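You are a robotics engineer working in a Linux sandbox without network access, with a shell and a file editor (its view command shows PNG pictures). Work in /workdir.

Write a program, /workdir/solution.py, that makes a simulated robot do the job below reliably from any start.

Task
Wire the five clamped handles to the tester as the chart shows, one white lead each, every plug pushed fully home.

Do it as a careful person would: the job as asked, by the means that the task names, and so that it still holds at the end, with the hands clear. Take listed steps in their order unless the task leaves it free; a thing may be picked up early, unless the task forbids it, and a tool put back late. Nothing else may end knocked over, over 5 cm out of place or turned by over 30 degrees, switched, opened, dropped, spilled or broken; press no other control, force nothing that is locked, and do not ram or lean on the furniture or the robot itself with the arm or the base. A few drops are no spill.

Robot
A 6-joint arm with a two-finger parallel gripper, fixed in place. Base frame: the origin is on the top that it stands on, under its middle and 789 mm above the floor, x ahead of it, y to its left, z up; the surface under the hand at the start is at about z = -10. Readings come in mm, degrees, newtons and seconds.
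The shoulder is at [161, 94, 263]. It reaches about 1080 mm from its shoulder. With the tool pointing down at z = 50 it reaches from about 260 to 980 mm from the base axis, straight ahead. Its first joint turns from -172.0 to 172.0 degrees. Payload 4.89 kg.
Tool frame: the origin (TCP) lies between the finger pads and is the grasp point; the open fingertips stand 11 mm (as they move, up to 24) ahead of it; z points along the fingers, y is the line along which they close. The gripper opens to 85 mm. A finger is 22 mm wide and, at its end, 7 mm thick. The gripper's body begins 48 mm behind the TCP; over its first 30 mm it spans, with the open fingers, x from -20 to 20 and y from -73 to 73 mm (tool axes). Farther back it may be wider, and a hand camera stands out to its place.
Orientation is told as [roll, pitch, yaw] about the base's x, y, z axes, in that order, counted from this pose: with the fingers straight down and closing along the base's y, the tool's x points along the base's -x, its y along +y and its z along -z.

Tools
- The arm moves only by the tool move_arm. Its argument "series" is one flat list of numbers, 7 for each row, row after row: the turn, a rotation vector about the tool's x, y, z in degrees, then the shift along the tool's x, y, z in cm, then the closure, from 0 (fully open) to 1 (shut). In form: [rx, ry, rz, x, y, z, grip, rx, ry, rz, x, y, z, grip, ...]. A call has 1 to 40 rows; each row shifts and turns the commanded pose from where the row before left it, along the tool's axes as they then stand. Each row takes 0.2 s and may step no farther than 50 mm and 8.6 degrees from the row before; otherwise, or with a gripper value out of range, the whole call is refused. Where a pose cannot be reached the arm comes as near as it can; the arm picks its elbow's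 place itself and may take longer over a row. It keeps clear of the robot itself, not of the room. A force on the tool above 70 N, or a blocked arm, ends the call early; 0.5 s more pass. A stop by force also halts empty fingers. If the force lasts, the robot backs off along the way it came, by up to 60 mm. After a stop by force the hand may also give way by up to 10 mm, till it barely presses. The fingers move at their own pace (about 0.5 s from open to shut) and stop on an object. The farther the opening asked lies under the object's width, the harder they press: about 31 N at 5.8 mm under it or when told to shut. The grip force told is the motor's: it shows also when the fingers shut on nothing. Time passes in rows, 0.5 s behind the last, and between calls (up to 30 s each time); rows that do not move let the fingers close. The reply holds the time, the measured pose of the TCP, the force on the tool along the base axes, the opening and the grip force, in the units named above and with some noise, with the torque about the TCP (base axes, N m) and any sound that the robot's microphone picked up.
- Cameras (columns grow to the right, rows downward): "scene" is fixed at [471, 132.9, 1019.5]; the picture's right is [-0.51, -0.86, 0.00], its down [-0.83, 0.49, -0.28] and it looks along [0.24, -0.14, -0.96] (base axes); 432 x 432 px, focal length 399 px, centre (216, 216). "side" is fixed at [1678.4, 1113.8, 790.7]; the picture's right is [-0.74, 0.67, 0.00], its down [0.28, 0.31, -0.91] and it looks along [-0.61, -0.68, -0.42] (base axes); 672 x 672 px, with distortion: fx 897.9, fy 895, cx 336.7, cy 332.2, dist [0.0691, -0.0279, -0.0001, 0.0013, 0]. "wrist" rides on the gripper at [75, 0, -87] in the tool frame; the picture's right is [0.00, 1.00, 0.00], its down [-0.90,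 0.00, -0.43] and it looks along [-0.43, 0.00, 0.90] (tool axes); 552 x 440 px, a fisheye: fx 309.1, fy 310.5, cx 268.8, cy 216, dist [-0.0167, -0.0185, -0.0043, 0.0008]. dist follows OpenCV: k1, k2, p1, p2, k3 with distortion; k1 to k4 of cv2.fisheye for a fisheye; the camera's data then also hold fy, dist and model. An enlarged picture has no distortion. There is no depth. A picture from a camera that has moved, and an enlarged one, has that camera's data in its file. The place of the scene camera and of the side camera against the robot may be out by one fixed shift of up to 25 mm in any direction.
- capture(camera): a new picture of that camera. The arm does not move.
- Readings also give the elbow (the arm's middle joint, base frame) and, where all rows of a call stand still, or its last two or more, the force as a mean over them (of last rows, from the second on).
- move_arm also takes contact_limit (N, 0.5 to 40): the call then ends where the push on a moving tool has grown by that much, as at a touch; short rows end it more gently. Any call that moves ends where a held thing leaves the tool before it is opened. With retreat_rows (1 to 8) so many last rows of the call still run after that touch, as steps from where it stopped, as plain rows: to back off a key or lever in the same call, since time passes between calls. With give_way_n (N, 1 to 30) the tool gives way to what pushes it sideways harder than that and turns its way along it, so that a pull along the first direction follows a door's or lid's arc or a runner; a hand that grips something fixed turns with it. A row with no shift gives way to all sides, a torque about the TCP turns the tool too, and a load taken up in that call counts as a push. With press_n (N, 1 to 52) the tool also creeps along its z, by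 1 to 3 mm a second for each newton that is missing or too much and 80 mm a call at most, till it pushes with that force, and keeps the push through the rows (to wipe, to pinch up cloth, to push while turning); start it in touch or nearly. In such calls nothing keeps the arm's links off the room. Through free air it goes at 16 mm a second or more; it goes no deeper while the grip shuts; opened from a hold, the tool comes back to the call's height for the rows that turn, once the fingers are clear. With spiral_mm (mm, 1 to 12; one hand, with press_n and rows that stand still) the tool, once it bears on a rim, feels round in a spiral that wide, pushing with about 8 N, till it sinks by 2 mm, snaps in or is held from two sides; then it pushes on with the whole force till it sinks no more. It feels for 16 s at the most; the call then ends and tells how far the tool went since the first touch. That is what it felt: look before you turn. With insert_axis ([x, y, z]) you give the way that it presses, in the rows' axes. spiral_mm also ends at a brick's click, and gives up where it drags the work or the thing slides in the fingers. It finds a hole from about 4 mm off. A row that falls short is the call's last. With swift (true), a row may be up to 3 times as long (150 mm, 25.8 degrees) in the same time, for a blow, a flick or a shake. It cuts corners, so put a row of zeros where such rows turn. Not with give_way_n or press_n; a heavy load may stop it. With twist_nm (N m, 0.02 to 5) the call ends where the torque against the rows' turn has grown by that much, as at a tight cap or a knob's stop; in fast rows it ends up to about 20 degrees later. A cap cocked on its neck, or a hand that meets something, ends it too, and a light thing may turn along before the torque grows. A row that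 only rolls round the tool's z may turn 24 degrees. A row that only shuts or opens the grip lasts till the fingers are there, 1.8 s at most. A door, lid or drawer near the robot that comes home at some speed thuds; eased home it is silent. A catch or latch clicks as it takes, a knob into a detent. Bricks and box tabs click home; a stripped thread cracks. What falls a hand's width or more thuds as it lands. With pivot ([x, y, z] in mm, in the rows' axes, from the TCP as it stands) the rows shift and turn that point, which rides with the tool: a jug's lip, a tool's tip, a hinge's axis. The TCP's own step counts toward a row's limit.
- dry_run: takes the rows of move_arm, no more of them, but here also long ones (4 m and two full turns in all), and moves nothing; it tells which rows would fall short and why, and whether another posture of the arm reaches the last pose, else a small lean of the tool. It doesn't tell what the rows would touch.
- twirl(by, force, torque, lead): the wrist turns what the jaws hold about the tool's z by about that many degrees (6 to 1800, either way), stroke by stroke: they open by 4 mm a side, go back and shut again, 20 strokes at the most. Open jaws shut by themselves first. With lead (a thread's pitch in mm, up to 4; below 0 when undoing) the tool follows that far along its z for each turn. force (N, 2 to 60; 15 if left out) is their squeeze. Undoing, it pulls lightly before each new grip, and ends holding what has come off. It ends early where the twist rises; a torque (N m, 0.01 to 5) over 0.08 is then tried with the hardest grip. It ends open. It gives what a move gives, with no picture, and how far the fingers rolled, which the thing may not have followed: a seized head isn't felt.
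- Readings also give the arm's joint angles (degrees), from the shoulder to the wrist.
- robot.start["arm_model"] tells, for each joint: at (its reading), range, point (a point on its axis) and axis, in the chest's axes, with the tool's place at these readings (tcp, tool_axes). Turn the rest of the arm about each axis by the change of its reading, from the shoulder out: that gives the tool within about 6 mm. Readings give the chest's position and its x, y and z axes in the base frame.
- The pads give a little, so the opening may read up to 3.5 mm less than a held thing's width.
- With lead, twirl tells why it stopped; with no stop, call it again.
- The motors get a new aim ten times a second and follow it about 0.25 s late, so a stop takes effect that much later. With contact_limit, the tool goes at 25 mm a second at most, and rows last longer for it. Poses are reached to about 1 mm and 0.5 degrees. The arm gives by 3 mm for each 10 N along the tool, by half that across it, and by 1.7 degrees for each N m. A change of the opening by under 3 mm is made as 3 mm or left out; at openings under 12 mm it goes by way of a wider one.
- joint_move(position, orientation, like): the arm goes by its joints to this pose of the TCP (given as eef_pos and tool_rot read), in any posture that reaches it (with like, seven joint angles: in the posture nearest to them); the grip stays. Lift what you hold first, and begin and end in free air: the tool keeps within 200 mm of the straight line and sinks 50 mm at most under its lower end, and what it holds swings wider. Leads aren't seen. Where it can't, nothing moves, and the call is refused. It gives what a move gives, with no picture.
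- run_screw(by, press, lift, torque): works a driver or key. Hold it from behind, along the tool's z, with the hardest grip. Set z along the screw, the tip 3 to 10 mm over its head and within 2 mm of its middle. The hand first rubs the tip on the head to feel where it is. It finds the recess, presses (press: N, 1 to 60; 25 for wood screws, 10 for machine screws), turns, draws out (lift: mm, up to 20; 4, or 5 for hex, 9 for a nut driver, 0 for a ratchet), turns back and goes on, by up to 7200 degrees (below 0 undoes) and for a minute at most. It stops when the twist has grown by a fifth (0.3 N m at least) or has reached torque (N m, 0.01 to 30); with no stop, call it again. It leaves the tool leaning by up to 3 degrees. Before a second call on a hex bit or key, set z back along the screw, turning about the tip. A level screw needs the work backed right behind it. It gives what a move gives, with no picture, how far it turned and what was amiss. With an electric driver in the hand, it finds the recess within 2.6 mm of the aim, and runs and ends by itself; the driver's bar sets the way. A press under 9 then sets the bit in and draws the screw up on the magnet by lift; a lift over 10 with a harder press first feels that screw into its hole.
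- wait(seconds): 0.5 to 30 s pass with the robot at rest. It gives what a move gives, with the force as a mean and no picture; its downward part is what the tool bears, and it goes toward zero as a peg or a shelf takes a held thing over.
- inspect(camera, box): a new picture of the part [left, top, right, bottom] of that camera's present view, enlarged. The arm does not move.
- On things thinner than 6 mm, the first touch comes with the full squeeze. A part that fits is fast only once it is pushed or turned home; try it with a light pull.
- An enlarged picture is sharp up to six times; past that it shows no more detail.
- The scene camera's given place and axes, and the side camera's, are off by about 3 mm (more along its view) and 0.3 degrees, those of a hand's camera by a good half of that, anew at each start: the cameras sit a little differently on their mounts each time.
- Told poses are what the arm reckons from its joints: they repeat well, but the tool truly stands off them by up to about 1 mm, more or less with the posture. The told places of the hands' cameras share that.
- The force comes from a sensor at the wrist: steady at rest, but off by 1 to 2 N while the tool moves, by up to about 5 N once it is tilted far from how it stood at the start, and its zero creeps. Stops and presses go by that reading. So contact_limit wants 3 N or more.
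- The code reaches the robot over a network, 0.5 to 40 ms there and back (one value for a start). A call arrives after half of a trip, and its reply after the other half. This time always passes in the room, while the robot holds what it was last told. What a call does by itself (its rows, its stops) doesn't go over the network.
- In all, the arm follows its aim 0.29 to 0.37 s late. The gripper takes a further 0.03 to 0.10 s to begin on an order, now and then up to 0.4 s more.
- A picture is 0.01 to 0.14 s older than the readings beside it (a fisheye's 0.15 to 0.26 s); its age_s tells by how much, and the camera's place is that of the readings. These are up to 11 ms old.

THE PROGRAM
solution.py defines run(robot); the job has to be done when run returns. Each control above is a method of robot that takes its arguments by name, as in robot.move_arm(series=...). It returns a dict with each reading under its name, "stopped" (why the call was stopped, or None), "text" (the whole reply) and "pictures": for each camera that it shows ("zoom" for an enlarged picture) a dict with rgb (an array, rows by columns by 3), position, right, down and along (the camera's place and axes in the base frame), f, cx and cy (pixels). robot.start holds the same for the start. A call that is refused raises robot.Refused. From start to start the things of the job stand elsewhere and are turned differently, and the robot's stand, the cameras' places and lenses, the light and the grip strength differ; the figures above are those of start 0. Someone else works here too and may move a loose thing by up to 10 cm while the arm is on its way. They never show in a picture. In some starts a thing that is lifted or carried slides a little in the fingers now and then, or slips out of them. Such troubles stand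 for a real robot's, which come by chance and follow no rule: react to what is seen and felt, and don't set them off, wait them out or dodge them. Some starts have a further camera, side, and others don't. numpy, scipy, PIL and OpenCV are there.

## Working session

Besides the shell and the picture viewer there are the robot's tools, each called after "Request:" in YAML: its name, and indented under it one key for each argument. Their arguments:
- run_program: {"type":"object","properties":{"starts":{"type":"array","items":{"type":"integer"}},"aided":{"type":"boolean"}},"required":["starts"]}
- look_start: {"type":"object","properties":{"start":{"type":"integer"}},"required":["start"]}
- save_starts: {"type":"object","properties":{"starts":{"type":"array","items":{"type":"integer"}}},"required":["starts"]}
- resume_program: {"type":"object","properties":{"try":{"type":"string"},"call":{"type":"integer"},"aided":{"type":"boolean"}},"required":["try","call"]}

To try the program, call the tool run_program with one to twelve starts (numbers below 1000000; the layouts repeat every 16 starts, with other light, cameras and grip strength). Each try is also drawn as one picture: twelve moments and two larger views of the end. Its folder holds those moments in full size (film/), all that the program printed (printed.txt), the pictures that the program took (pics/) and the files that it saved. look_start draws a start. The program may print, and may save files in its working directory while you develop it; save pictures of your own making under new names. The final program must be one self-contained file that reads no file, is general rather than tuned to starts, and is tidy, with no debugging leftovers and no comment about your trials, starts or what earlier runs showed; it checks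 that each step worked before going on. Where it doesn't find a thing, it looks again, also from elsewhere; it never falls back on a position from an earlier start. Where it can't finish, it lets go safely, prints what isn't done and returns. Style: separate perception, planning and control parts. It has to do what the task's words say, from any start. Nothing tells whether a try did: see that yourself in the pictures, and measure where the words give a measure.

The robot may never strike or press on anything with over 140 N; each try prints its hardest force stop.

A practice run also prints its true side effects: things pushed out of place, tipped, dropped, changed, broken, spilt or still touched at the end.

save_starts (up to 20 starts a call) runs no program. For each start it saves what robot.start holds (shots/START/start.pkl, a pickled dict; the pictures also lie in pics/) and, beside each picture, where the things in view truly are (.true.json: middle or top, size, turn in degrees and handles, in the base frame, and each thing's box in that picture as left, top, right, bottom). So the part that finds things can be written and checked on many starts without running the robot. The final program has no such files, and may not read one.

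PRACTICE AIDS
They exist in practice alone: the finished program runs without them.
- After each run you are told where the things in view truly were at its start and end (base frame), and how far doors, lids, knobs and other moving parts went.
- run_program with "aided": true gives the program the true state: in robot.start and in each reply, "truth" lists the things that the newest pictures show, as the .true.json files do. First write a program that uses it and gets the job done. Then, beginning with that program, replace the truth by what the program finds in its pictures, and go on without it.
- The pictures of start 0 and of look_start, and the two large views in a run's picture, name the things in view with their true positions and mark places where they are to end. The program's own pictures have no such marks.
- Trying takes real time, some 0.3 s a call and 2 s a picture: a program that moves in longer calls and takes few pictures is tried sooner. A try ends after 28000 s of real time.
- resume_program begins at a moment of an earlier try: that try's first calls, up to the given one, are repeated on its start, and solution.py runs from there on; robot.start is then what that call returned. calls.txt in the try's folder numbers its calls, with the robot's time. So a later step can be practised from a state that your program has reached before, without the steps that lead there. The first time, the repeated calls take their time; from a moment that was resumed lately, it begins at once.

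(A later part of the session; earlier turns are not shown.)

```bash
cd /workdir && cat dev/p7_job.py
```

```text
class Surveyor:
    """Finds the tester, the handles and the chart."""

    SOCKET_VIEWS = [((-20, -50, 480), (100, -50, 0), 0), ((0, -200, 480), (0, 40, 0), 90),
                    ((130, -50, 450), (-40, -20, 0), 135), ((0, 130, 420), (0, 0, 60), 90),
                    ((-120, 60, 450), (20, 0, 40), 65), ((-100, -170, 480), (40, 30, 0), 65),
                    ((100, 80, 430), (-20, 0, 40), 115), ((0, -50, 500), (0, 20, 0), 90)]
    CHART_VIEWS = [(-250, 140, 350), (-180, 170, 340), (-220, 100, 420)]

    def __init__(self, robot, arm, camera):
        self.robot, self.arm, self.camera = robot, arm, camera
        self.kinematics = Kinematics(robot.start)

    def survey(self):
        """Returns the workspace, the ports from 1 to 5, and the handles that go with them."""
        found = self.measure_sockets(Workspace(self.kinematics, Bench.under(self.find_ports())))
        self.camera.correction = found.correction
        space = Workspace(self.kinematics, Bench.under(found.ports))
        order = pair_by_colour(self.read_chart(space), found.colours)
        return space, found.ports, found.handles[order]

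    def find_ports(self):
        """Finds the ports roughly with the scene camera, swinging the arm out of its way."""
        self.arm.shift(UP * (400 - self.arm.aim.p[2]))
        raised, view = self.arm.aim, View(self.robot.start["pictures"]["scene"])
        for swing in (None, 0, 30, -25):
            if swing is not None:
                goal = Pose(np.zeros(3), turn(UP, swing)).carrying(raised)
                self.arm.travel(self.arm.line(goal), still=2)
                view = View(self.robot.capture(camera="scene")["pictures"]["scene"])
            row = port_row(view)
            if row is not None:
                return view.at_height(row, PORT_HEIGHT - 5)
        raise Setback("the tester was not found")

    def measure_sockets(self, space):
        bench, spots = space.bench, []
        rig = bench.world(list(itertools.product((-175, 175), (-135, 50), (50, 150))))
        for count, (eye, target, down) in enumerate(self.SOCKET_VIEWS, 1):
            self.arm.go(space, looking(*bench.world([eye, target]), bench.R @ heading(down)))
            spots += round_spots(self.camera.view_of(rig))
            found = count >= 4 and survey_sockets(spots, bench)
            if found:
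                return found
        raise Setback("the sockets were not found")

    def read_chart(self, space):
        bench, chart = space.bench, space.bench.chart()
        corners = chart.world([(x, 0, z) for x in (-140, 140) for z in (0, 260)])
        for eye in self.CHART_VIEWS:
            pose = looking(bench.world(eye), chart.world([0, 0, 40]), bench.R[:, 1])
            if space.room([pose], self.arm.gap)[0][0] > 5:
                self.arm.go(space, pose)
                colours = chart_colours(self.camera.view_of(corners), bench)
                if colours is not None:
                    return colours
        raise Setback("the chart could not be read")


class Hand:
    """Picks plugs up, puts them down, plugs them in and pulls them out."""

    def __init__(self, arm, camera, space):
        self.arm, self.camera, self.space = arm, camera, space
        self.held = None            # the pose, in the tool, of what it last picked up
        self.slanted = False        # whether that can be plugged in as it is held

    def routes(self):
        return Routes(self.space, self.held)

    def pick(self, sighting):
        """Takes a lead. Over a plug it hovers until a close look agrees with the grasp."""
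        self.arm.opening = OPENING
        grasp = best_grasp(self.space, sighting)
        for _ in range(3):
            if grasp is None:
                break
            self.arm.go(self.space, grasp.tool.shifted(30 * UP))
            if grasp.width == CORD_WIDTH:
                break
            sighting = self.camera.sight_near(self.space, sighting.plug.p, 20).recalling(sighting)
            as_planned = grasp if norm(grasp.thing.p - sighting.plug.p) < 3 else None
            grasp = best_grasp(self.space, sighting) or as_planned
            if grasp and norm(self.arm.aim.turn_to(grasp.tool)) < 25:
                break
        if grasp is None:
            raise Setback("there is no room to grasp the lead")
        self.close_on(grasp)
        self.arm.shift(24 * UP, step=15)

    def close_on(self, grasp):
        """Feels for the top with the open fingers and shuts them just above it."""
        arm = self.arm
        arm.opening = grasp.opening
        arm.travel(self.space.sweep([arm.aim, grasp.tool.shifted(18 * UP)], 20), still=2)
        arm.travel(arm.line(grasp.tool.shifted(15 * UP)))
        for _ in range(2):
            arm.feel(grasp.tool.p - 6 * UP - arm.aim.p)
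            height = (arm.pose.p - grasp.tool.p)[2]
            if height < 3:
                break
        if height > 7:
            raise Setback("the fingers came down on something")
        height = max(height + min(grasp.clearance, 1), min(height, 0) + grasp.clearance)
        arm.follow(arm.line(grasp.tool.shifted(height * UP)))
        arm.shut_on(grasp.width)
        held, flat = arm.pose.inverse().carrying(grasp.thing), np.array([1.0, 0.0, 1.0])
        self.held = Pose(held.p * flat, axes_from(held.R[:, 2] * flat, held.R[:, 0] * flat))
        self.slanted = grasp.slanted

    def put_down(self, x, berths):
        """Sets what it holds down in the lane and lets go; returns that place."""
        arm = self.arm
        arm.carry(self.routes().to_lane(arm.aim, x, berths), contact_limit=HARDEST_TUG)
        arm.feel(-18 * UP)
        place = arm.pose.world(self.held.p)
        arm.follow([arm.pose.shifted(UP)])
        arm.set_jaws(WIDE_OPENING)
        arm.shift(70 * UP, step=25, still=2)
        return place

    def regrip(self, x, berths):
        """Puts the plug down in the lane and takes it anew until it is in the slanted grasp."""
        for attempt in range(4):
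            if not self.slanted:
                place = self.put_down(x - 15 * attempt, np.roll(berths, -3 * attempt, axis=0))
                self.pick(self.camera.sight_near(self.space, place, 55))
        if not self.slanted:
            raise Setback("the plug does not stay as it is laid")

    def let_go(self):
        """Takes what it holds back to the top, and lifts the fingers clear."""
        arm, bench = self.arm, self.space.bench
        if arm.opening == 0 and arm.gap > 1.5:
            arm.follow(arm.way_back())
            x, _, height = bench.local(arm.pose.p)
            if height > 70:
                with contextlib.suppress(Setback):
                    arm.go(self.space, Pose(bench.world([min(x + 50, 140), LANE, 65]),
                                            axes_from(-UP, arm.aim.R[:, 0])))
                    arm.feel(-38 * UP)
            arm.set_jaws(WIDE_OPENING)
        else:
            arm.set_jaws(OPENING)
        arm.follow(arm.line(arm.aim.shifted(15 * UP - 25 * arm.aim.R[:, 2]), 15))

    def plug_in(self, socket):
        """Plugs in the held plug, which hovers over the socket, and backs away from it. Returns
        the tool's pose round the seated plug and the plug's pose in the tool."""
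        arm, seated = self.arm, self.arm.seated
        plug = arm.pose.carrying(self.held)
        ahead, plainness = plug_advance(self.camera.close_up(plug), plug)
        if plainness > 0.45:
            if not -3.5 < ahead < 8:
                raise Setback("the plug has slid in the fingers")
            self.held = self.held.shifted(ahead * self.held.R[:, 0])
        rest, upright = self.find_socket(socket, seated)
        self.push_home(socket, rest, upright, seated)
        if arm.seated <= seated:
            self.pull_out(rest)
            raise Setback("the plug did not snap home")
        seat = arm.pose, self.held
        arm.set_jaws(OPENING)
        arm.follow(way_out(*seat))
        return seat

    def pin_from(self, socket):
        """The way from the socket's mouth to the tip of the held plug's pin."""
        return self.arm.pose.carrying(self.held).world([PIN_END, 0, 0]) - socket

    def find_socket(self, socket, seated):
        """Feels the pin's tip into the socket. Returns the force's reading in free air and the
        tool's axes that hold the pin upright."""
        arm = self.arm
        outward = unit(level(arm.pose.carrying(self.held).R[:, 2]))
        for miss in (0, -5, 5):
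            over = Pose(socket + miss * outward + (PIN_END + 5) * UP, axes_from(outward, -UP))
            arm.settle(over.carrying(self.held.inverse()))
            hover, rest = arm.aim, arm.force
            if arm.feel(-13 * UP) and self.pin_enters(socket, rest, seated, 7.5 + abs(miss) / 2):
                return rest, hover.R
            arm.shift(UP * (hover.p - arm.aim.p)[2], step=5)
        raise Setback("the pin did not find the socket")

    def pin_enters(self, socket, rest, seated, leeway):
        """Whether the pin, which touches near the socket, sinks in within the leeway. It feels
        round lightly and is then pushed firmly, since the mouth may be tight."""
        arm, touch = self.arm, max(self.pin_from(socket)[2], -0.5)
        arm.probe(self.held.R[:, 0], rest)
        for depth in [1.9] + [2.6] * 9:
            tip = self.pin_from(socket)
            if arm.seated > seated:
                return True
            if tip[2] < -12 or norm(level(tip)) > leeway:
                break
            if tip[2] < touch - depth:
                return True
            arm.bear(arm.aim, -UP, rest, PUSHES[0][0])
        arm.relax()
        return False

    def push_home(self, socket, rest, upright, seated):
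        """Pushes the plug in, rocking it where it jams, until it snaps; then a little harder."""
        arm, pivot = self.arm, self.held.world([PIN_END - 3, 0, 0])
        side = 1 if arm.pose.carrying(self.held).local(socket)[2] > 0 else -1

        def push(force, rock):
            axes = upright @ turn(self.held.R[:, 1], side * rock) @ arm.pose.R.T @ arm.aim.R
            return arm.bear(pose_with(pivot, arm.aim.world(pivot), axes), -UP, rest, force)

        def slid():
            return self.pin_from(socket)[2] < -14

        load, rock, steps = 0, 0, list(PUSHES)
        while steps and arm.seated <= seated and not slid():
            force, rock = steps.pop(0)
            load = push(force, rock)
        for sway in (0, 2, -2, 0):
            if not slid():
                push(np.clip(load + 10, 24, HARDEST_PUSH), rock + sway)
        arm.relax()

    def pull_out(self, rest):
        arm, height = self.arm, self.arm.pose.p[2]
        for _ in range(20):
            if arm.bear(arm.aim, UP, rest, HARDEST_PUSH) < 8 and arm.pose.p[2] > height + 9:
                break
        arm.relax()
        arm.shift(HOVER * UP, step=6)

    def unplug(self, tool, held):
        """Takes a seated plug as it was let go and pulls it out; returns whether it was there."""
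        arm, rows = self.arm, way_out(tool, held)
        arm.go(self.space, rows[-1])
        arm.travel(rows[::-1] + [tool], still=2, contact_limit=HARDEST_TUG)
        rest = arm.force
        arm.set_jaws(0)
        if arm.gap < PLUG_WIDTH / 2:
            arm.set_jaws(OPENING)
            arm.travel(rows)
            return False
        self.held, self.slanted, arm.width = held, True, PLUG_WIDTH
        self.pull_out(rest)
        arm.trail = [arm.aim]
        if not arm.holds():
            arm.set_jaws(OPENING)
            raise Setback("the plug did not come out")
        return True


class Job:
    """Wires one lead after the other, and starts a step anew where it did not work."""

    ATTEMPTS = 12

    def __init__(self, arm, camera, space):
        self.arm, self.camera, self.space, self.bench = arm, camera, space, space.bench
        self.hand = Hand(arm, camera, space)
        self.left_lying = []        # the plugs of the other loose leads
        self.tail = None            # where the present lead's tail was laid
        self.tried = []             # where leads were picked at

    def look_over(self, area, used):
        """The sightings in an area of the top, from a place unlike those used so far."""
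        self.arm.opening = OPENING
        points = open_ground(self.bench, area)
        used += self.space.viewpoints(points, 400, OPENING, self.arm.aim, used)[:1]
        self.arm.go(self.space, used[-1])
        return Sighting.all_on(self.camera.map_of(self.space, area))

    def look_for_leads(self, count):
        """Looks over the whole top, and again from elsewhere while it finds too few plugs."""
        used, sightings = [], []
        for area in (FAR_HALF, NEAR_HALF, NEAR_HALF, FAR_HALF):
            sightings += [new for new in self.look_over(area, used)
                          if all(norm(new.plug.p - old.plug.p) > 9 for old in sightings)]
            if len(sightings) >= 2 * count:
                break
        return sightings

    def is_new(self, plug):
        """Whether a plug is none of those that were left lying."""
        return plug.partner is None and all(norm(plug.p - old.p) > 12 for old in self.left_lying)

    def find_free_end(self, port):
        """The sighting of the plug whose cord runs to this port, or None."""
        def rest_of_way(plug):
            return norm(level(plug.cord[-1] - port))

        used, x = [], self.bench.local(port)[0]
        for left, right in ((-380, 100), (-380, 100), (-120, 320)):
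            ends = [s for s in self.look_over(((x + left, -115), (x + right, FRONT)), used)
                    if self.is_new(s.plug) and s.plug.cord_length() + rest_of_way(s.plug) < 440]
            if ends:
                return min(ends, key=lambda s: rest_of_way(s.plug) + norm(s.plug.p - self.tail) / 2)
        return None

    def pick_loose_lead(self, count):
        """Takes one of the loose leads by an end; returns whether all of it was in sight."""
        sightings = self.look_for_leads(count)
        sighting = next_lead(self.space, sightings, self.tried)
        if sighting is None:
            raise Setback("no loose lead within reach was found")
        plug = sighting.plug
        self.tried.append(plug.p)
        self.left_lying = other_leads(plug, [s.plug for s in sightings]) if count > 1 else []
        self.hand.pick(sighting)
        return plug.partner is not None

    def tail_miss(self, goal, aim):
        """How far the tail that was just laid lies from its goal, along the lane and across it.
        For a tail that is not seen, that is a guess from whether its cord crosses the edge."""
        x = goal[0]
        top = self.camera.map_of(self.space, ((x - 90, 0), (x + 160, FRONT)))
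        self.tail = min((plug.p for plug in top.plugs() if self.is_new(plug)),
                        key=lambda tail: norm(self.bench.local(tail)[:2] - aim), default=None)
        if self.tail is not None:
            return self.bench.local(self.tail)[:2] - goal
        brink = self.bench.world(np.linspace((x - 80, 158, 6), (x + 150, 158, 6), 200))
        return np.array([0, 45 if top.whiteness(brink).max() > 0.7 else -25])

    def lay_out(self, x, side, free=True):
        """Lifts the held lead, with care unless it is known to be free, and lays its tail in the
        lane, again and again until it is seen there."""
        arm, routes = self.arm, self.hand.routes()
        arm.carry(routes.aloft(arm.aim), **({} if free else {"contact_limit": HARDEST_TUG}))
        aim = goal = np.array([x, LANE - 10 + 10 * side])
        for attempt in range(8):
            arm.carry(routes.lay_tail(arm.aim, *aim, side), still=3)
            arm.trail = [arm.aim]
            short, out = miss = self.tail_miss(goal, aim)
            if self.tail is None or out > 40:
                arm.carry(routes.round_edge(arm.aim), contact_limit=HARDEST_TUG)
                arm.trail = [arm.aim]
            elif out > -30 - 8 * attempt and (short < 40 or side < 0 or attempt > 2):
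                return
            aim = np.clip(aim - 0.7 * miss, (max(x - 80, LANE_END - 40), 55), (x, 150))
        raise Setback("the lead's tail would not lie in the lane")

    def connect_port(self, port, free):
        """Lays the held lead along the lane and plugs its head into the port."""
        arm, hand = self.arm, self.hand
        tail, head, far_tail = lane_places(self.bench, port, self.left_lying)
        if not hand.slanted:
            self.lay_out(tail, -1, free)
            hand.regrip(head, HEAD_BERTHS)
            free = True
        self.lay_out(far_tail, 1, free)
        arm.carry(hand.routes().to_port(arm.aim, port), still=2)
        return hand.plug_in(port)

    def connect_handle(self, sighting, port, handle):
        arm, hand = self.arm, self.hand
        hand.pick(sighting)
        hand.regrip(self.bench.local(port)[0] - 170, TAIL_BERTHS)
        arm.carry(hand.routes().to_handle(arm.aim, port, handle), still=2,
                  contact_limit=HARDEST_TUG)
        hand.plug_in(handle)
        self.space.add_lead(port, handle)

    def wire(self, port, handle, count):
        """Wires one of so many loose leads. Once an end is in the port, it is unplugged and laid
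        out anew if it sits badly, if its cord is caught, or if the free end cannot be had."""
        seat, tries_left = None, 0
        for attempt in range(self.ATTEMPTS):
            try:
                if not tries_left:
                    in_hand, seat = seat and self.hand.unplug(*seat), None
                    free = not in_hand and self.pick_loose_lead(count)
                    seat = self.connect_port(port, free)
                    home, clear = self.camera.judge_seat(port, seat[0].carrying(seat[1]))
                    if not home or (not clear and attempt < self.ATTEMPTS / 2):
                        raise Setback("the cord lies under the plug")
                    tries_left = 4
                sighting = self.find_free_end(port)
                if not sighting or not best_grasp(self.space, sighting):
                    tries_left = 0
                else:
                    tries_left -= 1
                    self.connect_handle(sighting, port, handle)
                    return
            except Setback as setback:
                print(f"Trying again: {setback}.")
                self.hand.let_go()
                if isinstance(setback, Snag):
                    tries_left = 0
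        raise Setback("a lead could not be wired in spite of several attempts")

    def withdraw(self):
        """Parks the hand high over the front of the bench."""
        with contextlib.suppress(Setback):
            self.arm.go(self.space, Pose(self.bench.world([-150, 110, 400]),
                                         axes_from(-UP, -self.bench.R[:, 1])))


def run(robot):
    arm = Arm(robot)
    camera = HandCamera(robot, arm)
    job, unwired = None, [1, 2, 3, 4, 5]
    try:
        space, ports, handles = Surveyor(robot, arm, camera).survey()
        job = Job(arm, camera, space)
        for port, handle in zip(ports, handles):
            job.wire(port, handle, len(unwired))
            print(f"Port {unwired.pop(0)} is wired.")
    except Setback as setback:
        print(f"Not done: ports {unwired} are not wired, because {setback}.")
    if job:
        job.withdraw()
    if not unwired and arm.seated < 10:
        print("Not done: a plug was heard to come out again.")
```

```bash
cd /workdir && cat dev/p6_ctl.py && cat dev/p0_head.py
```

```text
# ======================================================================================
# Control
# ======================================================================================

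FULL_OPENING = 85.0
HARDEST_PUSH = 50.0
HARDEST_TUG = 10.0      # a carried lead that holds back with this force is caught
LINK_TOUCH = "a link of the arm touched something"
# The steps of plugging in: the force, and the angle by which the plug is rocked.
PUSHES = [(32, 0)] * 11 + [(force, rock) for force in (32, 41, HARDEST_PUSH)
                           for rock in (0, 0, 3, 6, 9, 5, 0, -3, -6, -9, -5, 0)]


class Setback(Exception):
    """A step did not work as planned."""


class Snag(Setback):
    """A carried lead held back."""


class Arm:
    """Moves the tool and keeps track of the commanded pose, from which all rows count."""

    def __init__(self, robot):
        self.robot = robot
        self.seated = 0                 # how many plugs are home, by their snaps and pops
        self.note(robot.start)
        self.aim = self.pose
        self.trail = [self.aim]         # the poses passed since the jaws last moved
        self.opening = min(self.gap, FULL_OPENING)
        self.width = PLUG_WIDTH         # of what the jaws last shut on

    def note(self, reply):
        tilt = Rotation.from_euler("xyz", reply["tool_rot"], degrees=True).as_matrix()
        self.pose = Pose(np.array(reply["eef_pos"], float), tilt @ TOOL_DOWN)
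        self.force = np.array(reply["force"], float)
        self.gap = reply["finger_gap"]
        sounds = "".join(line for line in reply["text"].splitlines() if line.startswith("heard"))
        self.seated += sounds.count("snap") - sounds.count("pop")

    def follow(self, poses, still=0, **options):
        """Goes through the poses, one row each; returns why it stopped, or None."""
        poses = list(poses)
        poses += [poses[-1] if poses else self.aim] * still
        closure = 1 - self.opening / FULL_OPENING
        for first in range(0, len(poses), 40):
            series, last = [], self.aim
            for pose in poses[first:first + 40]:
                series += [*last.turn_to(pose), *(last.local(pose.p) / 10), closure]
                last = pose
            try:
                reply = self.robot.move_arm(series=np.round(series, 5).tolist(), **options)
            except self.robot.Refused as refusal:
                return f"the move was refused ({refusal})"
            self.note(reply)
            stopped = "out of reach" if "out of reach" in reply["text"] else reply["stopped"]
            passed = [self.aim] + poses[first:first + 40]
            if stopped:
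                off = [norm(q.p - self.pose.p) + norm(q.turn_to(self.pose)) for q in passed]
                passed = passed[:np.argmin(off)] + [self.pose]
            self.trail += passed[:-1]
            self.aim = passed[-1]
            if stopped or "leant on" in reply["text"]:
                return stopped or LINK_TOUCH
        return None

    def travel(self, rows, still=0, **options):
        """Follows planned rows through free air, where any stop is a setback."""
        if not rows:
            raise Setback("there is no clear way for the arm")
        stopped = self.follow(rows, still, **options)
        if stopped:
            raise (Snag if "contact_limit" in options else Setback)(f"the arm stopped: {stopped}")
        if still >= 2:
            self.aim = self.pose

    def carry(self, rows, still=0, **options):
        self.travel(rows, still, **options)
        if not self.holds():
            raise Setback("the lead slipped in the fingers")

    def go(self, space, goal):
        self.travel(space.way(self.aim, goal, self.opening or self.gap), still=2)

    def line(self, goal, step=40.0):
        return between(self.aim, goal, step, 8.0)

    def shift(self, by, step=40.0, **options):
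        self.travel(self.line(self.aim.shifted(by), step), **options)

    def settle(self, goal, tolerance=0.5):
        """Goes to a pose nearby and takes out what the joints' friction leaves over."""
        for _ in range(3):
            self.travel(self.line(goal, 15.0), still=2)
            if norm(self.pose.p - goal.p) < tolerance:
                return

    def feel(self, by, force=4.0):
        """Creeps on until it touches something; returns whether it did."""
        stopped = self.follow(self.line(self.aim.shifted(by), 1.5), contact_limit=force)
        if stopped == LINK_TOUCH:
            raise Setback(stopped)
        return stopped is not None

    def give(self, force):
        """How far the arm yields to a force."""
        along = self.pose.R[:, 2]
        return 0.15 * (force + along * (along @ force))

    def probe(self, axis, rest):
        """Feels for a hole along an axis of the tool; rest is the force's reading in free air."""
        if not self.follow([], still=2, press_n=9, spiral_mm=6, insert_axis=axis.tolist()):
            self.aim = self.pose.shifted(-self.give(self.force - rest))

    def bear(self, aim, way, rest, limit):
        """Takes one step from this aim towards bearing along the way with the limit, and with no
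        force sideways. Returns the load."""
        force = self.force - rest
        wanted = min(max(-force @ way, 6) + 11, limit)
        self.follow(between(self.aim, aim.shifted(self.give(force + wanted * way)), 2, 2), still=1)
        return (rest - self.force) @ way

    def relax(self):
        self.follow(self.line(self.pose, 5), still=1)

    def set_jaws(self, opening):
        self.opening = opening
        self.follow([], still=1)
        self.trail = [self.aim]

    def way_back(self):
        """Rows that retrace the trail, from when it first came here, to just above where the
        jaws closed."""
        rows, places = [self.aim], np.array([pose.p for pose in self.trail + [self.aim]])
        start = np.argmax(norm(places - places[0]) > 8)
        end = np.argmax(norm(places - places[-1]) < 15)
        for pose in reversed(self.trail[start:end]):
            if norm(pose.p - rows[-1].p) + norm(pose.turn_to(rows[-1])) > 4:
                rows += between(rows[-1], pose, 45.0, 8.5)
        return rows

    def shut_on(self, width):
        opening, self.width = self.opening, width
        self.set_jaws(0)
        if not self.holds():
            self.set_jaws(opening)
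            raise Setback("the fingers did not close on the lead alone")

    def holds(self):
        """Whether the jaws are shut on a thing of the right width, be it across its corners."""
        return self.opening == 0 and self.width - 3 < self.gap < 1.45 * self.width


class HandCamera:
    """Takes enlarged pictures with the camera on the hand."""

    def __init__(self, robot, arm):
        self.robot, self.arm = robot, arm
        self.lens = View(robot.start["pictures"]["wrist"])
        self.correction = ORIGIN

    def view_of(self, points):
        pixels = self.lens.pixels_of(self.arm.pose.carrying(CAMERA_MOUNT).local(points))
        pixels = np.clip(pixels, 0, self.lens.size)
        half = np.clip(np.ptp(pixels, axis=0) / 2 + 4, 46, self.lens.size / 2)
        middle = np.clip((pixels.min(0) + pixels.max(0)) / 2, half, self.lens.size - half)
        box = [int(edge) for edge in (*(middle - half), *(middle + half))]
        reply = self.robot.inspect(camera="wrist", box=box)
        return View(reply["pictures"]["zoom"], self.correction)

    def close_up(self, plug, ahead=26):
        return self.view_of(plug.world([(x, y, 0) for x in (-16, ahead) for y in (-12, 12)]))

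    def judge_seat(self, port, plug):
        """Whether a plug sits right down on its port, and whether its cord lies clear of it."""
        view = self.close_up(plug)
        return gap_over_port(view, port, plug) < 1.5, 17 < ring_width(view, port) < 21

    def map_of(self, space, area, cell=1.0):
        (left, back), (right, front) = area
        edges = np.linspace(left, right, int(np.ceil((right - left) / 260)) + 1)
        views = [self.view_of(spread(space.bench, ((a, back), (b, front))))
                 for a, b in zip(edges, edges[1:])]
        screens = (space.fixtures + space.bench.wired_places()
                   + hand_screens(self.arm.pose, self.arm.gap))
        return TopMap(views, space.bench, area, cell, screens)

    def sight_near(self, space, place, within):
        """Looks closely at the plug that should lie at a place."""
        middle = space.bench.local(place)[:2]
        top = self.map_of(space, (middle - 45 - within, middle + 45 + within), 0.4)
        sighting = min(Sighting.all_on(top), key=lambda s: norm(s.plug.p - place), default=None)
        if sighting is None or norm(sighting.plug.p - place) > within:
            raise Setback("a plug does not lie where it was expected")
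        sighting.plug.note_tilt(nose_up(self.close_up(sighting.plug), sighting.plug), top.eye)
        return sighting


"""Wire five clamped handles to the burn-in tester as the chart shows.

The hand's camera measures the sockets and reads the chart. Then each lead in turn is lifted,
laid out straight in front of the tester, and plugged in: first into its port, then, by its free
end, into its handle. A plug counts as home once it has been heard to snap.

Lengths are in mm and angles in degrees; places are in the robot's base frame unless
they are called bench coordinates (see Bench).
"""
import contextlib
import itertools
from dataclasses import dataclass

import cv2
import numpy as np
from scipy import ndimage
from scipy.optimize import least_squares, linear_sum_assignment
from scipy.spatial.transform import Rotation

# ======================================================================================
# Geometry
# ======================================================================================

UP = np.array([0.0, 0.0, 1.0])
TOOL_DOWN = np.diag([-1.0, 1.0, -1.0])


def unit(v):
    v = np.asarray(v, float)
    return v / np.maximum(np.linalg.norm(v, axis=-1, keepdims=True), 1e-12)


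def norm(v):
    return np.linalg.norm(v, axis=-1)


def level(v):
    """The horizontal part of a vector."""
    return np.asarray(v, float) * [1.0, 1.0, 0.0]


def turn(axis, degrees):
    return Rotation.from_rotvec(unit(axis) * np.radians(degrees)).as_matrix()


def heading(degrees):
    """Level unit vectors, turned from x about z."""
    angle = np.radians(degrees)
    return np.stack([np.cos(angle), np.sin(angle), 0 * angle], axis=-1)


def angle_between(a, b):
    return float(np.degrees(np.arccos(np.clip(unit(a) @ unit(b), -1, 1))))


def axes_from(z, x):
    """Right-handed axes with this z, and with x as near to the given one as can be."""
    z = unit(z)
    x = unit(np.asarray(x, float) - z * np.dot(x, z))
    return np.column_stack([x, np.cross(z, x), z])


@dataclass(eq=False)
class Pose:
    """A place p with axes R (as columns)."""
    p: np.ndarray
    R: np.ndarray

    def world(self, points):
        return np.asarray(points, float) @ self.R.T + self.p

    def local(self, points):
        return (np.asarray(points, float) - self.p) @ self.R

    def shifted(self, by):
        return Pose(self.p + by, self.R)

    def carrying(self, other):
        return Pose(self.world(other.p), self.R @ other.R)

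    def inverse(self):
        return Pose(-self.p @ self.R, self.R.T)

    def turn_to(self, other):
        """The rotation vector (degrees, own axes) that leads to the other pose's axes."""
        return Rotation.from_matrix(self.R.T @ other.R).as_rotvec(degrees=True)


ORIGIN = Pose(np.zeros(3), np.eye(3))


@dataclass
class Box:
    """A box between two corners, given in a frame."""
    frame: Pose
    low: tuple
    high: tuple

    def distance(self, points):
        local = self.frame.local(points)
        over = np.maximum(self.low - local, local - self.high)
        return norm(np.maximum(over, 0)) + np.minimum(over.max(-1), 0)

    def hides(self, eye, points, margin=0.0):
        """Whether it cuts the lines of sight from the eye to the points."""
        start = self.frame.local(eye)
        sight = self.frame.local(points) - start + 1e-9
        cuts = (self.low - start - margin) / sight, (self.high - start + margin) / sight
        enter, leave = np.minimum(*cuts).max(-1), np.maximum(*cuts).min(-1)
        return np.maximum(enter, 0) < np.minimum(leave, 1)


def pose_with(point, at, R):
    """The pose with axes R whose own point lies at a given place."""
    return Pose(np.asarray(at, float) - R @ point, R)


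def between(a, b, step, degrees, pivot=(0.0, 0.0, 0.0)):
    """Even steps from pose a (left out) to pose b; the pivot goes in a straight line."""
    start, end, rotation = a.world(pivot), b.world(pivot), a.turn_to(b)
    count = max(1, int(np.ceil(max(norm(end - start) / step, norm(rotation) / degrees))))
    shares = np.arange(1, count + 1) / count
    turns = Rotation.from_rotvec(np.outer(shares, rotation), degrees=True).as_matrix()
    return [pose_with(pivot, start + s * (end - start), a.R @ t) for s, t in zip(shares, turns)]
```

```bash
cd /workdir && cat dev/p3_top.py && cat dev/data.py && cat dev/dbg.py
```

```text
# ---- leads on the top ----------------------------------------------------------------

# A plug's own frame lies in the middle of its body, with x along the pin.
PLUG_WIDTH = 12.0
BODY_END = 12.0
PIN_END = 21.0
CORD_WIDTH = 4.0
LIFT = 0.21             # how far a lying plug's middle rises with each degree of tilt
STEEPEST_RISE = 22.0    # a lying plug's pin cannot rise more steeply


def plug_pattern():
    """Points round a lying plug, weighted up where it is white and down where it is not."""
    fields = [((-10, -5, 0, 5, 10), (0, 4.3), 1.0),                 # body
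              ((-10, -5, 0, 5, 10), (8.5,), -0.5),                  # beside it
              ((-19, -16, 16, 19), (6,), -0.4)]                     # off its shoulders
    return np.array([(x, side * y, weight / (2 * len(xs) * len(ys)))
                     for xs, ys, weight in fields for x in xs for y in ys for side in (-1, 1)])


@dataclass(eq=False)
class Plug(Pose):
    """A plug as if it lay flat on the top."""
    cord: np.ndarray = None     # as far as it is in sight
    partner: "Plug" = None      # the plug at the cord's other end
    tilt: float = 0.0           # how steeply its pin rises

    def cord_length(self):
        return norm(np.diff(self.cord, axis=0)).sum()

    def resting(self):
        """Its true pose."""
        return Pose(self.p + LIFT * abs(self.tilt) * UP, self.R @ turn([0, 1, 0], -self.tilt))

    def note_tilt(self, tilt, eye):
        """A tilted plug stands higher, and so nearer to the eye than it seemed."""
        ahead, _, height = self.local(eye)
        self.p, self.tilt = self.world([LIFT * abs(tilt) * ahead / height, 0, 0]), tilt


class TopMap:
    """How white each cell of a part of the top is, from 0 to 1, as seen from one place."""

    def __init__(self, views, bench, area, cell, screens):
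        self.eye, self.cell = views[0].pose.p, cell
        self.frame = bench.shifted(bench.R @ [*area[0], PLUG_WIDTH / 2])
        x, y = np.meshgrid(*(np.arange(0, side, cell) for side in np.subtract(area[1], area[0])))
        self.points = self.frame.world(np.stack([x, y, 0 * x], axis=-1))
        red, shown = np.zeros(x.shape, np.float32), np.zeros(x.shape, bool)
        for view in views:
            inside = view.shows(self.points, 1)
            red[inside] = view.colours(self.points)[inside, 0]
            shown |= inside
        coarse = self.points[::2, ::2]
        hidden = np.any([box.hides(self.eye, coarse, 1.5) for box in screens], axis=0)
        self.seen = shown & ~hidden.repeat(2, 0).repeat(2, 1)[:x.shape[0], :x.shape[1]]
        red = cv2.GaussianBlur(red, (0, 0), 0.6)
        red[~self.seen] = np.median(red[self.seen]) if self.seen.any() else 0
        ground = ndimage.grey_opening(red, int(34 / cell))
        peak = ndimage.maximum_filter(red, int(9 / cell))
        self.bright = (red - ground) * self.seen
        self.white = np.clip(1.25 * self.bright / np.maximum(peak - ground, 50 + ground / 2), 0, 1)

    def sample(self, image, points):
        cells = np.moveaxis(self.frame.local(points)[..., 1::-1], -1, 0) / self.cell
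        return ndimage.map_coordinates(image, cells, output=float, order=1)

    def whiteness(self, points):
        return self.sample(self.white, points)

    def matches(self, places, angles, pattern):
        """A pattern's score at each place under each angle."""
        offsets = (pattern[:, :1] * heading(angles)[:, None]
                   + pattern[:, 1:2] * heading(angles + 90)[:, None])
        return self.whiteness(places[:, None, None] + offsets) @ pattern[:, 2]

    def plugs(self):
        """The plugs that lie here, each with its cord traced."""
        thickness = ndimage.distance_transform_edt(self.white > 0.5) * self.cell
        skip = int(np.ceil(0.9 / self.cell))
        places = self.points[::skip, ::skip][thickness[::skip, ::skip] > 4.8][:4000]
        angles, plugs = np.arange(0, 180, 10), []
        scores = self.matches(places, angles, plug_pattern())
        while scores.size and scores.max() > 0.55:
            i, j = np.unravel_index(scores.argmax(), scores.shape)
            plugs.append(self.facing(self.fit_body(places[i], angles[j])))
            local = np.abs(plugs[-1].local(places))
            scores[(local[:, 0] < 22) & (local[:, 1] < 9.5)] = 0
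        for plug in plugs:
            plug.cord, plug.partner = self.trace(plug, [p for p in plugs if p is not plug])
        return plugs

    def fit_body(self, place, angle):
        """Centres a rough find between the edges of the plug's body. A slanting view draws its
        outline out, most of all at the far end."""
        slant = (self.eye - place) / (self.eye - place)[2]

        def shift(starts, way, half):
            reach = np.arange(half - 2, half + 3.6 + 5 * abs(slant @ way), 0.25)
            lines = [self.whiteness(starts[:, None] + side * reach[:, None] * way)
                     for side in (1, -1)]
            ahead, behind = (0.25 * np.minimum.accumulate(line, axis=1).sum(1) for line in lines)
            usual = np.median([ahead, behind])
            return np.where(ahead + behind < 2 * usual + 0.8, (ahead - behind) / 2,
                            np.where(ahead < behind, ahead - usual, usual - behind))

        stations = np.linspace(-8.5, 8.5, 12)
        for _ in range(4):
            along, across = heading(angle), heading(angle + 90)
            slope, aside = np.polyfit(stations, shift(place + np.outer(stations, along), across,
                                                      PLUG_WIDTH / 2), 1)
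            ahead = shift(place + np.outer([-4.8, -4.4, 4.4, 4.8], across), along, BODY_END).mean()
            place, angle = place + aside * across + ahead * along, angle + np.degrees(slope)
        return Plug(place + 2.2 * (slant @ along) * along, turn(UP, angle))

    def facing(self, body):
        """Turns a fitted body the right way round: the pin is duller and thinner than the
        strain relief, and nothing goes on from it."""
        def more_behind(image, neutral, xs, ys):
            ends = body.world([[(way * x, y, 0) for x in xs for y in ys] for way in (-1, 1)])
            values = self.sample(image, ends) + neutral * (1 - self.sample(self.seen, ends))
            return np.mean(values[0] - values[1])

        full = self.sample(self.bright, body.world([(x, 0, 0) for x in range(-8, 9)])).mean()
        relief = more_behind(self.bright, 0.72 * full, range(15, 21), range(-3, 4)) / max(full, 1)
        cord = more_behind(self.white, 0.6, range(23, 28), (-1, 0, 1))
        return body if relief + 0.35 * cord > 0 else Plug(body.p, body.R @ turn(UP, 180))

    def trace(self, plug, others):
        """Follows a plug's cord, straight over crossings, to another plug or out of sight."""
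        step, bends = 3.0, np.arange(-21, 22, 3.0)
        ahead = np.arange(1, 6)
        path = [plug.world([-PIN_END, 0, 0])]
        angle = np.degrees(np.arctan2(-plug.R[1, 0], -plug.R[0, 0]))
        for _ in range(140):
            angles = angle + bends[:, None, None] + bends[:, None] * (ahead - 1)
            arcs = path[-1] + step * np.cumsum(heading(angles), axis=-2)
            white = np.mean([self.whiteness(arcs + aside * heading(angles + 90))
                             for aside in (-1.2, 0, 1.2)], axis=0)
            score = (np.minimum.accumulate(white, axis=-1).mean(-1)
                     - 0.0005 * bends[:, None] ** 2 - 0.0005 * bends ** 2)
            i, j = np.unravel_index(score.argmax(), score.shape)
            if white[i, j, 0] < 0.3:
                break
            path.append(arcs[i, j, 0])
            angle += bends[i]
            for other in others:
                if (norm(other.world([-PIN_END + 2, 0, 0]) - path[-1]) < 4
                        and other.R[:, 0] @ heading(angle) > 0.5):
                    return np.array(path), other
        return np.array(path), None


# ---- a plug from close by ------------------------------------------------------------

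def face_on(view, plug, xs, ys, z):
    """The picture resampled on a grid in the plug's frame: rows are y, columns are x."""
    x, y = np.meshgrid(xs, ys)
    return view.colours(plug.world(np.stack([x, y, z + 0 * x], axis=-1))).astype(np.float32)


def nose_up(view, plug):
    """How steeply a lying plug's pin rises, told by how its body widens towards the camera along
    the longest stretch where its edges are clean; 0 if there is none."""
    xs, ys = np.arange(-8, 8.1, 0.25), np.arange(4, 10, 0.04)
    widths = 0
    for side in (-1, 1):
        red = face_on(view, plug, xs, side * ys, 4.0)[..., 0]
        widths += ys[ndimage.gaussian_filter(np.sqrt(red), (2.5, 1), order=(1, 0)).argmin(0)]
    ahead, _, height = plug.local(view.pose.p) - 4.0 * UP
    for first, last in ((-8, 8), (-8, 5), (-5, 8), (-8, 2), (-5, 5), (-2, 8)):
        part = (first <= xs) & (xs <= last)
        slope, middle = np.polyfit(xs[part], widths[part], 1)
        if np.std((widths - slope * xs)[part]) < 0.004 * (last - first) and abs(ahead) < height:
            tilt = float(np.degrees(np.arctan2(slope * height, middle + slope * ahead)))
            return tilt if tilt < STEEPEST_RISE else 0.0
    return 0.0


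def plug_advance(view, plug):
    """How far a plug that faces the camera stands ahead of this pose along its pin, found by
    its outline; and how plain that outline is, from 0 to 1."""
    cell = 0.1
    xs, ys = np.arange(-26, 32, cell), np.arange(-10, 10, cell)
    image = face_on(view, plug, xs, ys, 4.0)
    d_x, d_y = (ndimage.gaussian_filter(image, (1.2, 1.2, 0), order=order)
                for order in ((0, 1, 0), (1, 0, 0)))
    corner = [(10 + 2 * c, 4 + 2 * s, c, s) for c, s, _ in heading(np.arange(0, 81, 10))]
    outline = corner + [(-x, y, -c, s) for x, y, c, s in corner[2:]]
    outline += [(BODY_END, y, 1, 0) for y in np.arange(0.5, 4, 0.5)]
    outline += [(x, 2.65, 0, 1) for x in np.arange(13, 18)]
    x, y, c, s = np.array(outline + [(x, -y, c, -s) for x, y, c, s in outline]).T
    ahead, aside, scale = (grid.reshape(-1, 1) for grid in np.meshgrid(
        np.arange(-10, 10, 0.1), np.arange(-1.5, 1.6, 0.1), (0.94, 0.97, 1.0, 1.03)))
    at = (np.rint((scale * y + aside - ys[0]) / cell).astype(int),
          np.rint((scale * x + ahead - xs[0]) / cell).astype(int))
    across = norm(d_x[at] * c[:, None] + d_y[at] * s[:, None])
    along = norm(d_y[at] * c[:, None] - d_x[at] * s[:, None])
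    scores = (np.maximum(across - along, 0) / (across + 3)).mean(1)
    return float(ahead[scores.argmax(), 0]), float(scores.max())


def gap_over_port(view, port, plug):
    """How far a plug's body stands off the dark ring round its port, told by how much dark shows
    under it; 0 if that is out of sight."""
    towards = unit(level(view.pose.p - port))
    upright = Pose(level(plug.p - port) + port, axes_from(towards, -UP))
    cell, ys = 0.1, np.arange(-4, 4.1, 0.5)
    image = face_on(view, upright, np.arange(-8, 9, cell), ys, 4.0).mean(-1)
    darkest, usual = np.percentile(image, [1, 50])
    dark = ndimage.binary_closing(image < min(0.65 * darkest + 0.35 * usual, 0.7 * usual),
                                  np.ones((1, 7)))
    depth, _, distance = upright.local(view.pose.p)
    widths = np.array([cell * np.sum(ndimage.label(row)[0] == 1) for row in dark])
    gaps = widths + (np.sqrt(PORT_RING ** 2 - ys ** 2) - 4.4) * depth / distance
    return max(float(np.percentile(gaps, 75)), 0.0)


def ring_width(view, port):
    """How wide the dark ring round a plugged port shows. A cord that lies against the plug's foot
    hides a part of it, or widens it with its shadow."""
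    upright, cell = Pose(port, axes_from(level(view.pose.p - port), -UP)), 0.1
    image = face_on(view, upright, np.arange(-8, 9, cell), np.arange(-15, 15, cell), 0.0).mean(-1)
    darkest, usual = np.percentile(image[60:-60, 50:130], [2, 75])
    patches = ndimage.label(image < min(0.6 * darkest + 0.4 * usual, 0.7 * usual))[0]
    ring = patches == 1 + np.bincount(patches[60:-60, 60:110].ravel(), minlength=2)[1:].argmax()
    return cell * len(np.trim_zeros(ring.sum(1) * cell > 0.3))


import sys,time,os; sys.path.insert(0,'/workdir/dev')
from benches import *
def survey_of(d, fresh=False):
    f=d+'/survey2.pkl'
    if fresh or not os.path.exists(f):
        v=View(pickle.load(open(d+'/start.pkl','rb'))['pictures']['scene']); B=Bench.under(v.at_height(port_row(v),40))
        spots=[s for g in sorted(glob.glob(d+'/s*_rig.pkl')) for s in round_spots(View(pickle.load(open(g,'rb'))))]
        pickle.dump(survey_sockets(spots,B),open(f,'wb'))
    return pickle.load(open(f,'rb'))
def tool_of(p):
    r=p['reading']; return Pose(np.array(r['eef_pos']), Rotation.from_euler('xyz',r['tool_rot'],degrees=True).as_matrix()@TOOL_DOWN)
def draw(M, plugs):
    im=cv2.cvtColor((M.white*255).astype(np.uint8),cv2.COLOR_GRAY2BGR); im[~M.seen]=(70,30,30)
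    px=lambda P: np.int32(np.round(M.frame.local(P)[...,:2]/M.cell))
    for i,p in enumerate(plugs):
        c=[(0,0,255),(0,200,0),(255,100,0),(0,200,255),(255,0,255),(255,255,0)][i%6]
        cv2.polylines(im,[px(p.world([[12,6,0],[21,0,0],[12,-6,0],[-12,-6,0],[-12,6,0]]))],True,c)
        cv2.polylines(im,[px(p.cord)],False,c)
        cv2.putText(im,'%d>%s %d'%(i,plugs.index(p.partner) if p.partner else '-',3*len(p.cord)),tuple(int(a) for a in px(p.world([30,0,0]))-[20,0]),0,0.33,c)
    return im
def tile(ims,cols,out='/workdir/v/a.png'):
    H=max(i.shape[0] for i in ims); W=max(i.shape[1] for i in ims)
    ims=[np.pad(i,((0,H-i.shape[0]+2),(0,W-i.shape[1]+2),(0,0)),constant_values=90) for i in ims]
    while len(ims)%cols: ims.append(0*ims[0])
    cv2.imwrite(out,np.vstack([np.hstack(ims[i:i+cols]) for i in range(0,len(ims),cols)]))
def rig_of(d):
    ports,handles,p,R=pickle.load(open(d+'/rig.pkl','rb')); return Bench.under(ports),ports,handles,Pose(p,R)
def pic_of(d,n): return pickle.load(open(glob.glob(d+'/s%03d_*.pkl'%n)[0],'rb'))
def map_at(d,ns,area,cell):
    B,_,_,c=rig_of(d); ps=[pic_of(d,n) for n in ns]
    return TopMap([View(p,c) for p in ps],B,area,cell,B.fixtures()+hand_screens(tool_of(ps[0]),ps[0]['reading']['finger_gap']))
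def desc(B,x): return '(%s %.0f c%d%s)' % (B.local(x.p)[:2].round(1), np.degrees(np.arctan2(*(x.R[:, 0] @ B.R)[1::-1])), 3 * len(x.cord), '+' if x.partner else '')
def pose_at(d,n):
    import re
    for l in open(d+'/poses.txt'):
        v=[float(x) for x in re.findall(r'-?[\d.]+',l)]
        if v[0]==n: return Pose(np.array(v[1:4]), Rotation.from_euler('xyz',v[4:7],degrees=True).as_matrix()@TOOL_DOWN)


# ------------------------------------------------------------------ development harness
import pickle, time, builtins, functools, sys
np.set_printoptions(precision=1, suppress=True, linewidth=200)
def print(*a):
    if str(a[0]).startswith(('Not done',)): builtins.print(*a)
    with open('log.txt', 'a') as f: builtins.print(*a, file=f)
SKIP = ('t', 'eef_pos', 'tool_rot', 'force', 'moment', 'finger_gap', 'grip_force', 'joint angles', 'elbow', 'mean force', 'stops so far', 'hardest press of base, trunk or arm so far', 'chest position', 'chest axes', "joints allow a turn about the tool's z of")
class Spy:
    me = None; job = None
    def __init__(s, r):
        s.r = r; s.start = r.start; s.Refused = r.Refused; s.n = 0; s.last = r.start; s.t0 = time.time(); s.tag = ''; s.truth = r.start.get('truth'); Spy.me = s; s.cams = {}
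        pickle.dump(r.start, open('start.pkl', 'wb'))
    def __getattr__(s, name):
        f = getattr(s.r, name)
        def g(**kw):
            rep = f(**kw); s.n += 1
            if rep.get('truth') is not None: s.truth = rep['truth']
            if name in ('inspect', 'capture'):
                pic = dict(list(rep['pictures'].values())[0]); pic['rgb'] = np.array(pic['rgb']); pic['truth'] = rep.get('truth'); pic['kw'] = kw
                pic['reading'] = {k: s.last.get(k) for k in ('eef_pos', 'tool_rot', 'finger_gap', 'joint angles', 't')}
                fr = sys._getframe(1)
                while fr.f_code.co_name in ('view_of', 'map_of', 'map_round', 'sight_near', 'close_up', 'judge_seat', '<listcomp>', 'side', 'w', 'watch'): fr = fr.f_back
                s.file = 's%03d_%s_%s.pkl' % (s.n, kw['camera'], fr.f_code.co_name); pickle.dump(pic, open(s.file, 'wb'))
            elif 'eef_pos' in rep:
                with open('poses.txt', 'a') as h: h.write('%d %s %s\n' % (s.n, rep['eef_pos'], rep['tool_rot']))
                s.last = rep; B = Spy.job and Spy.job.bench or ORIGIN
                extra = [l.split('; the commanded')[0].replace('the force on the tool changed by as much as was asked', 'touch') for l in rep['text'].split('\n') if l.split(':')[0] not in SKIP]
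                print('      #%d t%.1f r%.0f n%d' % (s.n, rep['t'], time.time() - s.t0, len(kw.get('series', [])) // 7), kw.get('contact_limit', ''), B.local(rep['eef_pos']), 'F', np.array(rep['force']) @ B.R, 'g', rep['finger_gap'], 'J6', rep['joint angles'][-1], *extra)
            return rep
        return g
    def plugs(s): return [t for t in s.truth or [] if t['name'] == 'white plug']
    def side(s, P, half, cam='side'):
        if cam not in s.cams:
            try: s.cams[cam] = View(s.start['pictures'].get(cam) or s.capture(camera=cam)['pictures'][cam])
            except Exception: s.cams[cam] = None
        v = s.cams[cam]
        if v is None: return
        half = min(half * v.focal[0] / norm(v.pose.p - P), v.size.min() / 2); u, w = np.clip(v.project(P), half, v.size - half)
        return s.inspect(camera=cam, box=[int(u - half), int(w - half), int(u + half), int(w + half)])
def show(x):
    B = Spy.job and Spy.job.bench or ORIGIN
    if isinstance(x, Plug): return 'P(%.0f,%.0f h%.0f c%d%s)' % (*B.local(x.p)[:2], np.degrees(np.arctan2(*(x.R[:, 0] @ B.R)[1::-1])), 0 if x.cord is None else 3 * len(x.cord), '+' if x.partner else '')
    if isinstance(x, Grasp): return '%s(%.0f,%.0f h%.0f z%s w%d o%d c%d cost%.1f)' % ('SLANT' if x.slanted else 'move', *B.local(x.thing.p)[:2], np.degrees(np.arctan2(*(x.thing.R[:, 0] @ B.R)[1::-1])), x.tool.R[:, 2] @ B.R, x.width, x.opening, x.clearance, x.cost)
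    if isinstance(x, Pose): return 'Pose(%s %.1f)' % (x.p, angle_between(x.R[:, 0], UP))
    if isinstance(x, Sighting): return show(x.plug)
    if isinstance(x, (list, tuple)): return '[%d]' % len(x) if len(x) > 12 else '(' + ' '.join(show(y) for y in x) + ')'
    if isinstance(x, (float, np.floating)): return '%.2f' % x
    if isinstance(x, (np.ndarray, int, str, bool, np.bool_, np.integer, type(None))): return str(x)
    return '.'
DEPTH = [0]
def watch(owner, name, after=None, enter=False, quiet=False):
    f = owner[name] if isinstance(owner, dict) else getattr(owner, name)
    def w(*a, **k):
        pad = ' ' * DEPTH[0]
        if enter: print(pad + '>' + name, '@%d' % Spy.me.n)
        DEPTH[0] += 1; t = time.process_time()
        try: r = f(*a, **k)
        except Setback as e:
            if not hasattr(e, 'told'): e.told = 1; print(pad + '!!SETBACK', name, '@%d' % Spy.me.n, e); overview(force=True)
            raise
        finally: DEPTH[0] -= 1
        print(pad + ('><' if quiet else '<') + name, '@%d' % Spy.me.n, '' if r is None and after else show(r), (after and after(a, r)) or '', 'cpu%.1f' % (time.process_time() - t) if time.process_time() - t > 1 and not enter else '')
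        return r
    if isinstance(owner, dict): owner[name] = w
    else: setattr(owner, name, w)
def overview(*_, force=False):
    if Spy.job and (PICTURES or force):
        Spy.me.side(Spy.job.bench.world([0, 0, 130]), 330); Spy.me.side(Spy.job.bench.world([0, 0, 80]), 330, 'scene')
def true_plug(a, r):
    plug = a[1]; pickle.dump((plug.p, plug.R, r), open(Spy.me.file + '.arg', 'wb'))
    T = Spy.me.plugs()
    if T: t = min(T, key=lambda t: norm(plug.p - t['centre'])); return 'TRUE %s tilt %s' % (plug.local(t['centre']), t.get('tilt'))
def keep(a, r):
    c = a[0].camera.correction; pickle.dump((r[1], r[2], c.p, c.R), open('rig.pkl', 'wb'))
    return '%s %s' % (r[0].bench.local(r[2])[:, 0], c.p)
PICTURES = False
for n in ('nose_up', 'plug_advance'): watch(globals(), n, true_plug)
watch(globals(), 'next_lead')
watch(globals(), 'gap_over_port', lambda a, r: pickle.dump((a[1], a[2].p, a[2].R, r), open(Spy.me.file + '.gap', 'wb')))
watch(globals(), 'ring_width')
watch(Surveyor, 'survey', keep)
for n in ('look_over', 'find_free_end'): watch(Job, n)
watch(Job, 'tail_miss', lambda a, r: 'aim %s %s' % (a[2], 'UNSEEN' if a[0].tail is None else ''))
for n in ('pick', 'put_down', 'find_socket', 'regrip', 'unplug', 'let_go'): watch(Hand, n, quiet=True)
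watch(Hand, 'close_on', lambda a, r: show(a[1]) + ' ' + show(a[0].held))
watch(Hand, 'push_home', lambda a, r: 'seated %d tip %s' % (a[0].arm.seated, -a[0].arm.pose.carrying(a[0].held).shifted(-PIN_END * UP).local(a[1])))
watch(Job, 'lay_out', lambda a, r: 'x%.0f side %d tail %s' % (a[1], a[2], a[0].bench.local(a[0].tail)[:2]), True)
for n in ('wire', 'connect_port', 'connect_handle', 'pick_loose_lead'): watch(Job, n, enter=True, quiet=True)
watch(Hand, 'plug_in', overview, True, quiet=True)
watch(Job, 'withdraw', overview)
_init = Job.__init__
def init(self, *a): Spy.job = self; _init(self, *a)
Job.__init__ = init
_run = run
def run(robot): _run(Spy(robot))
```

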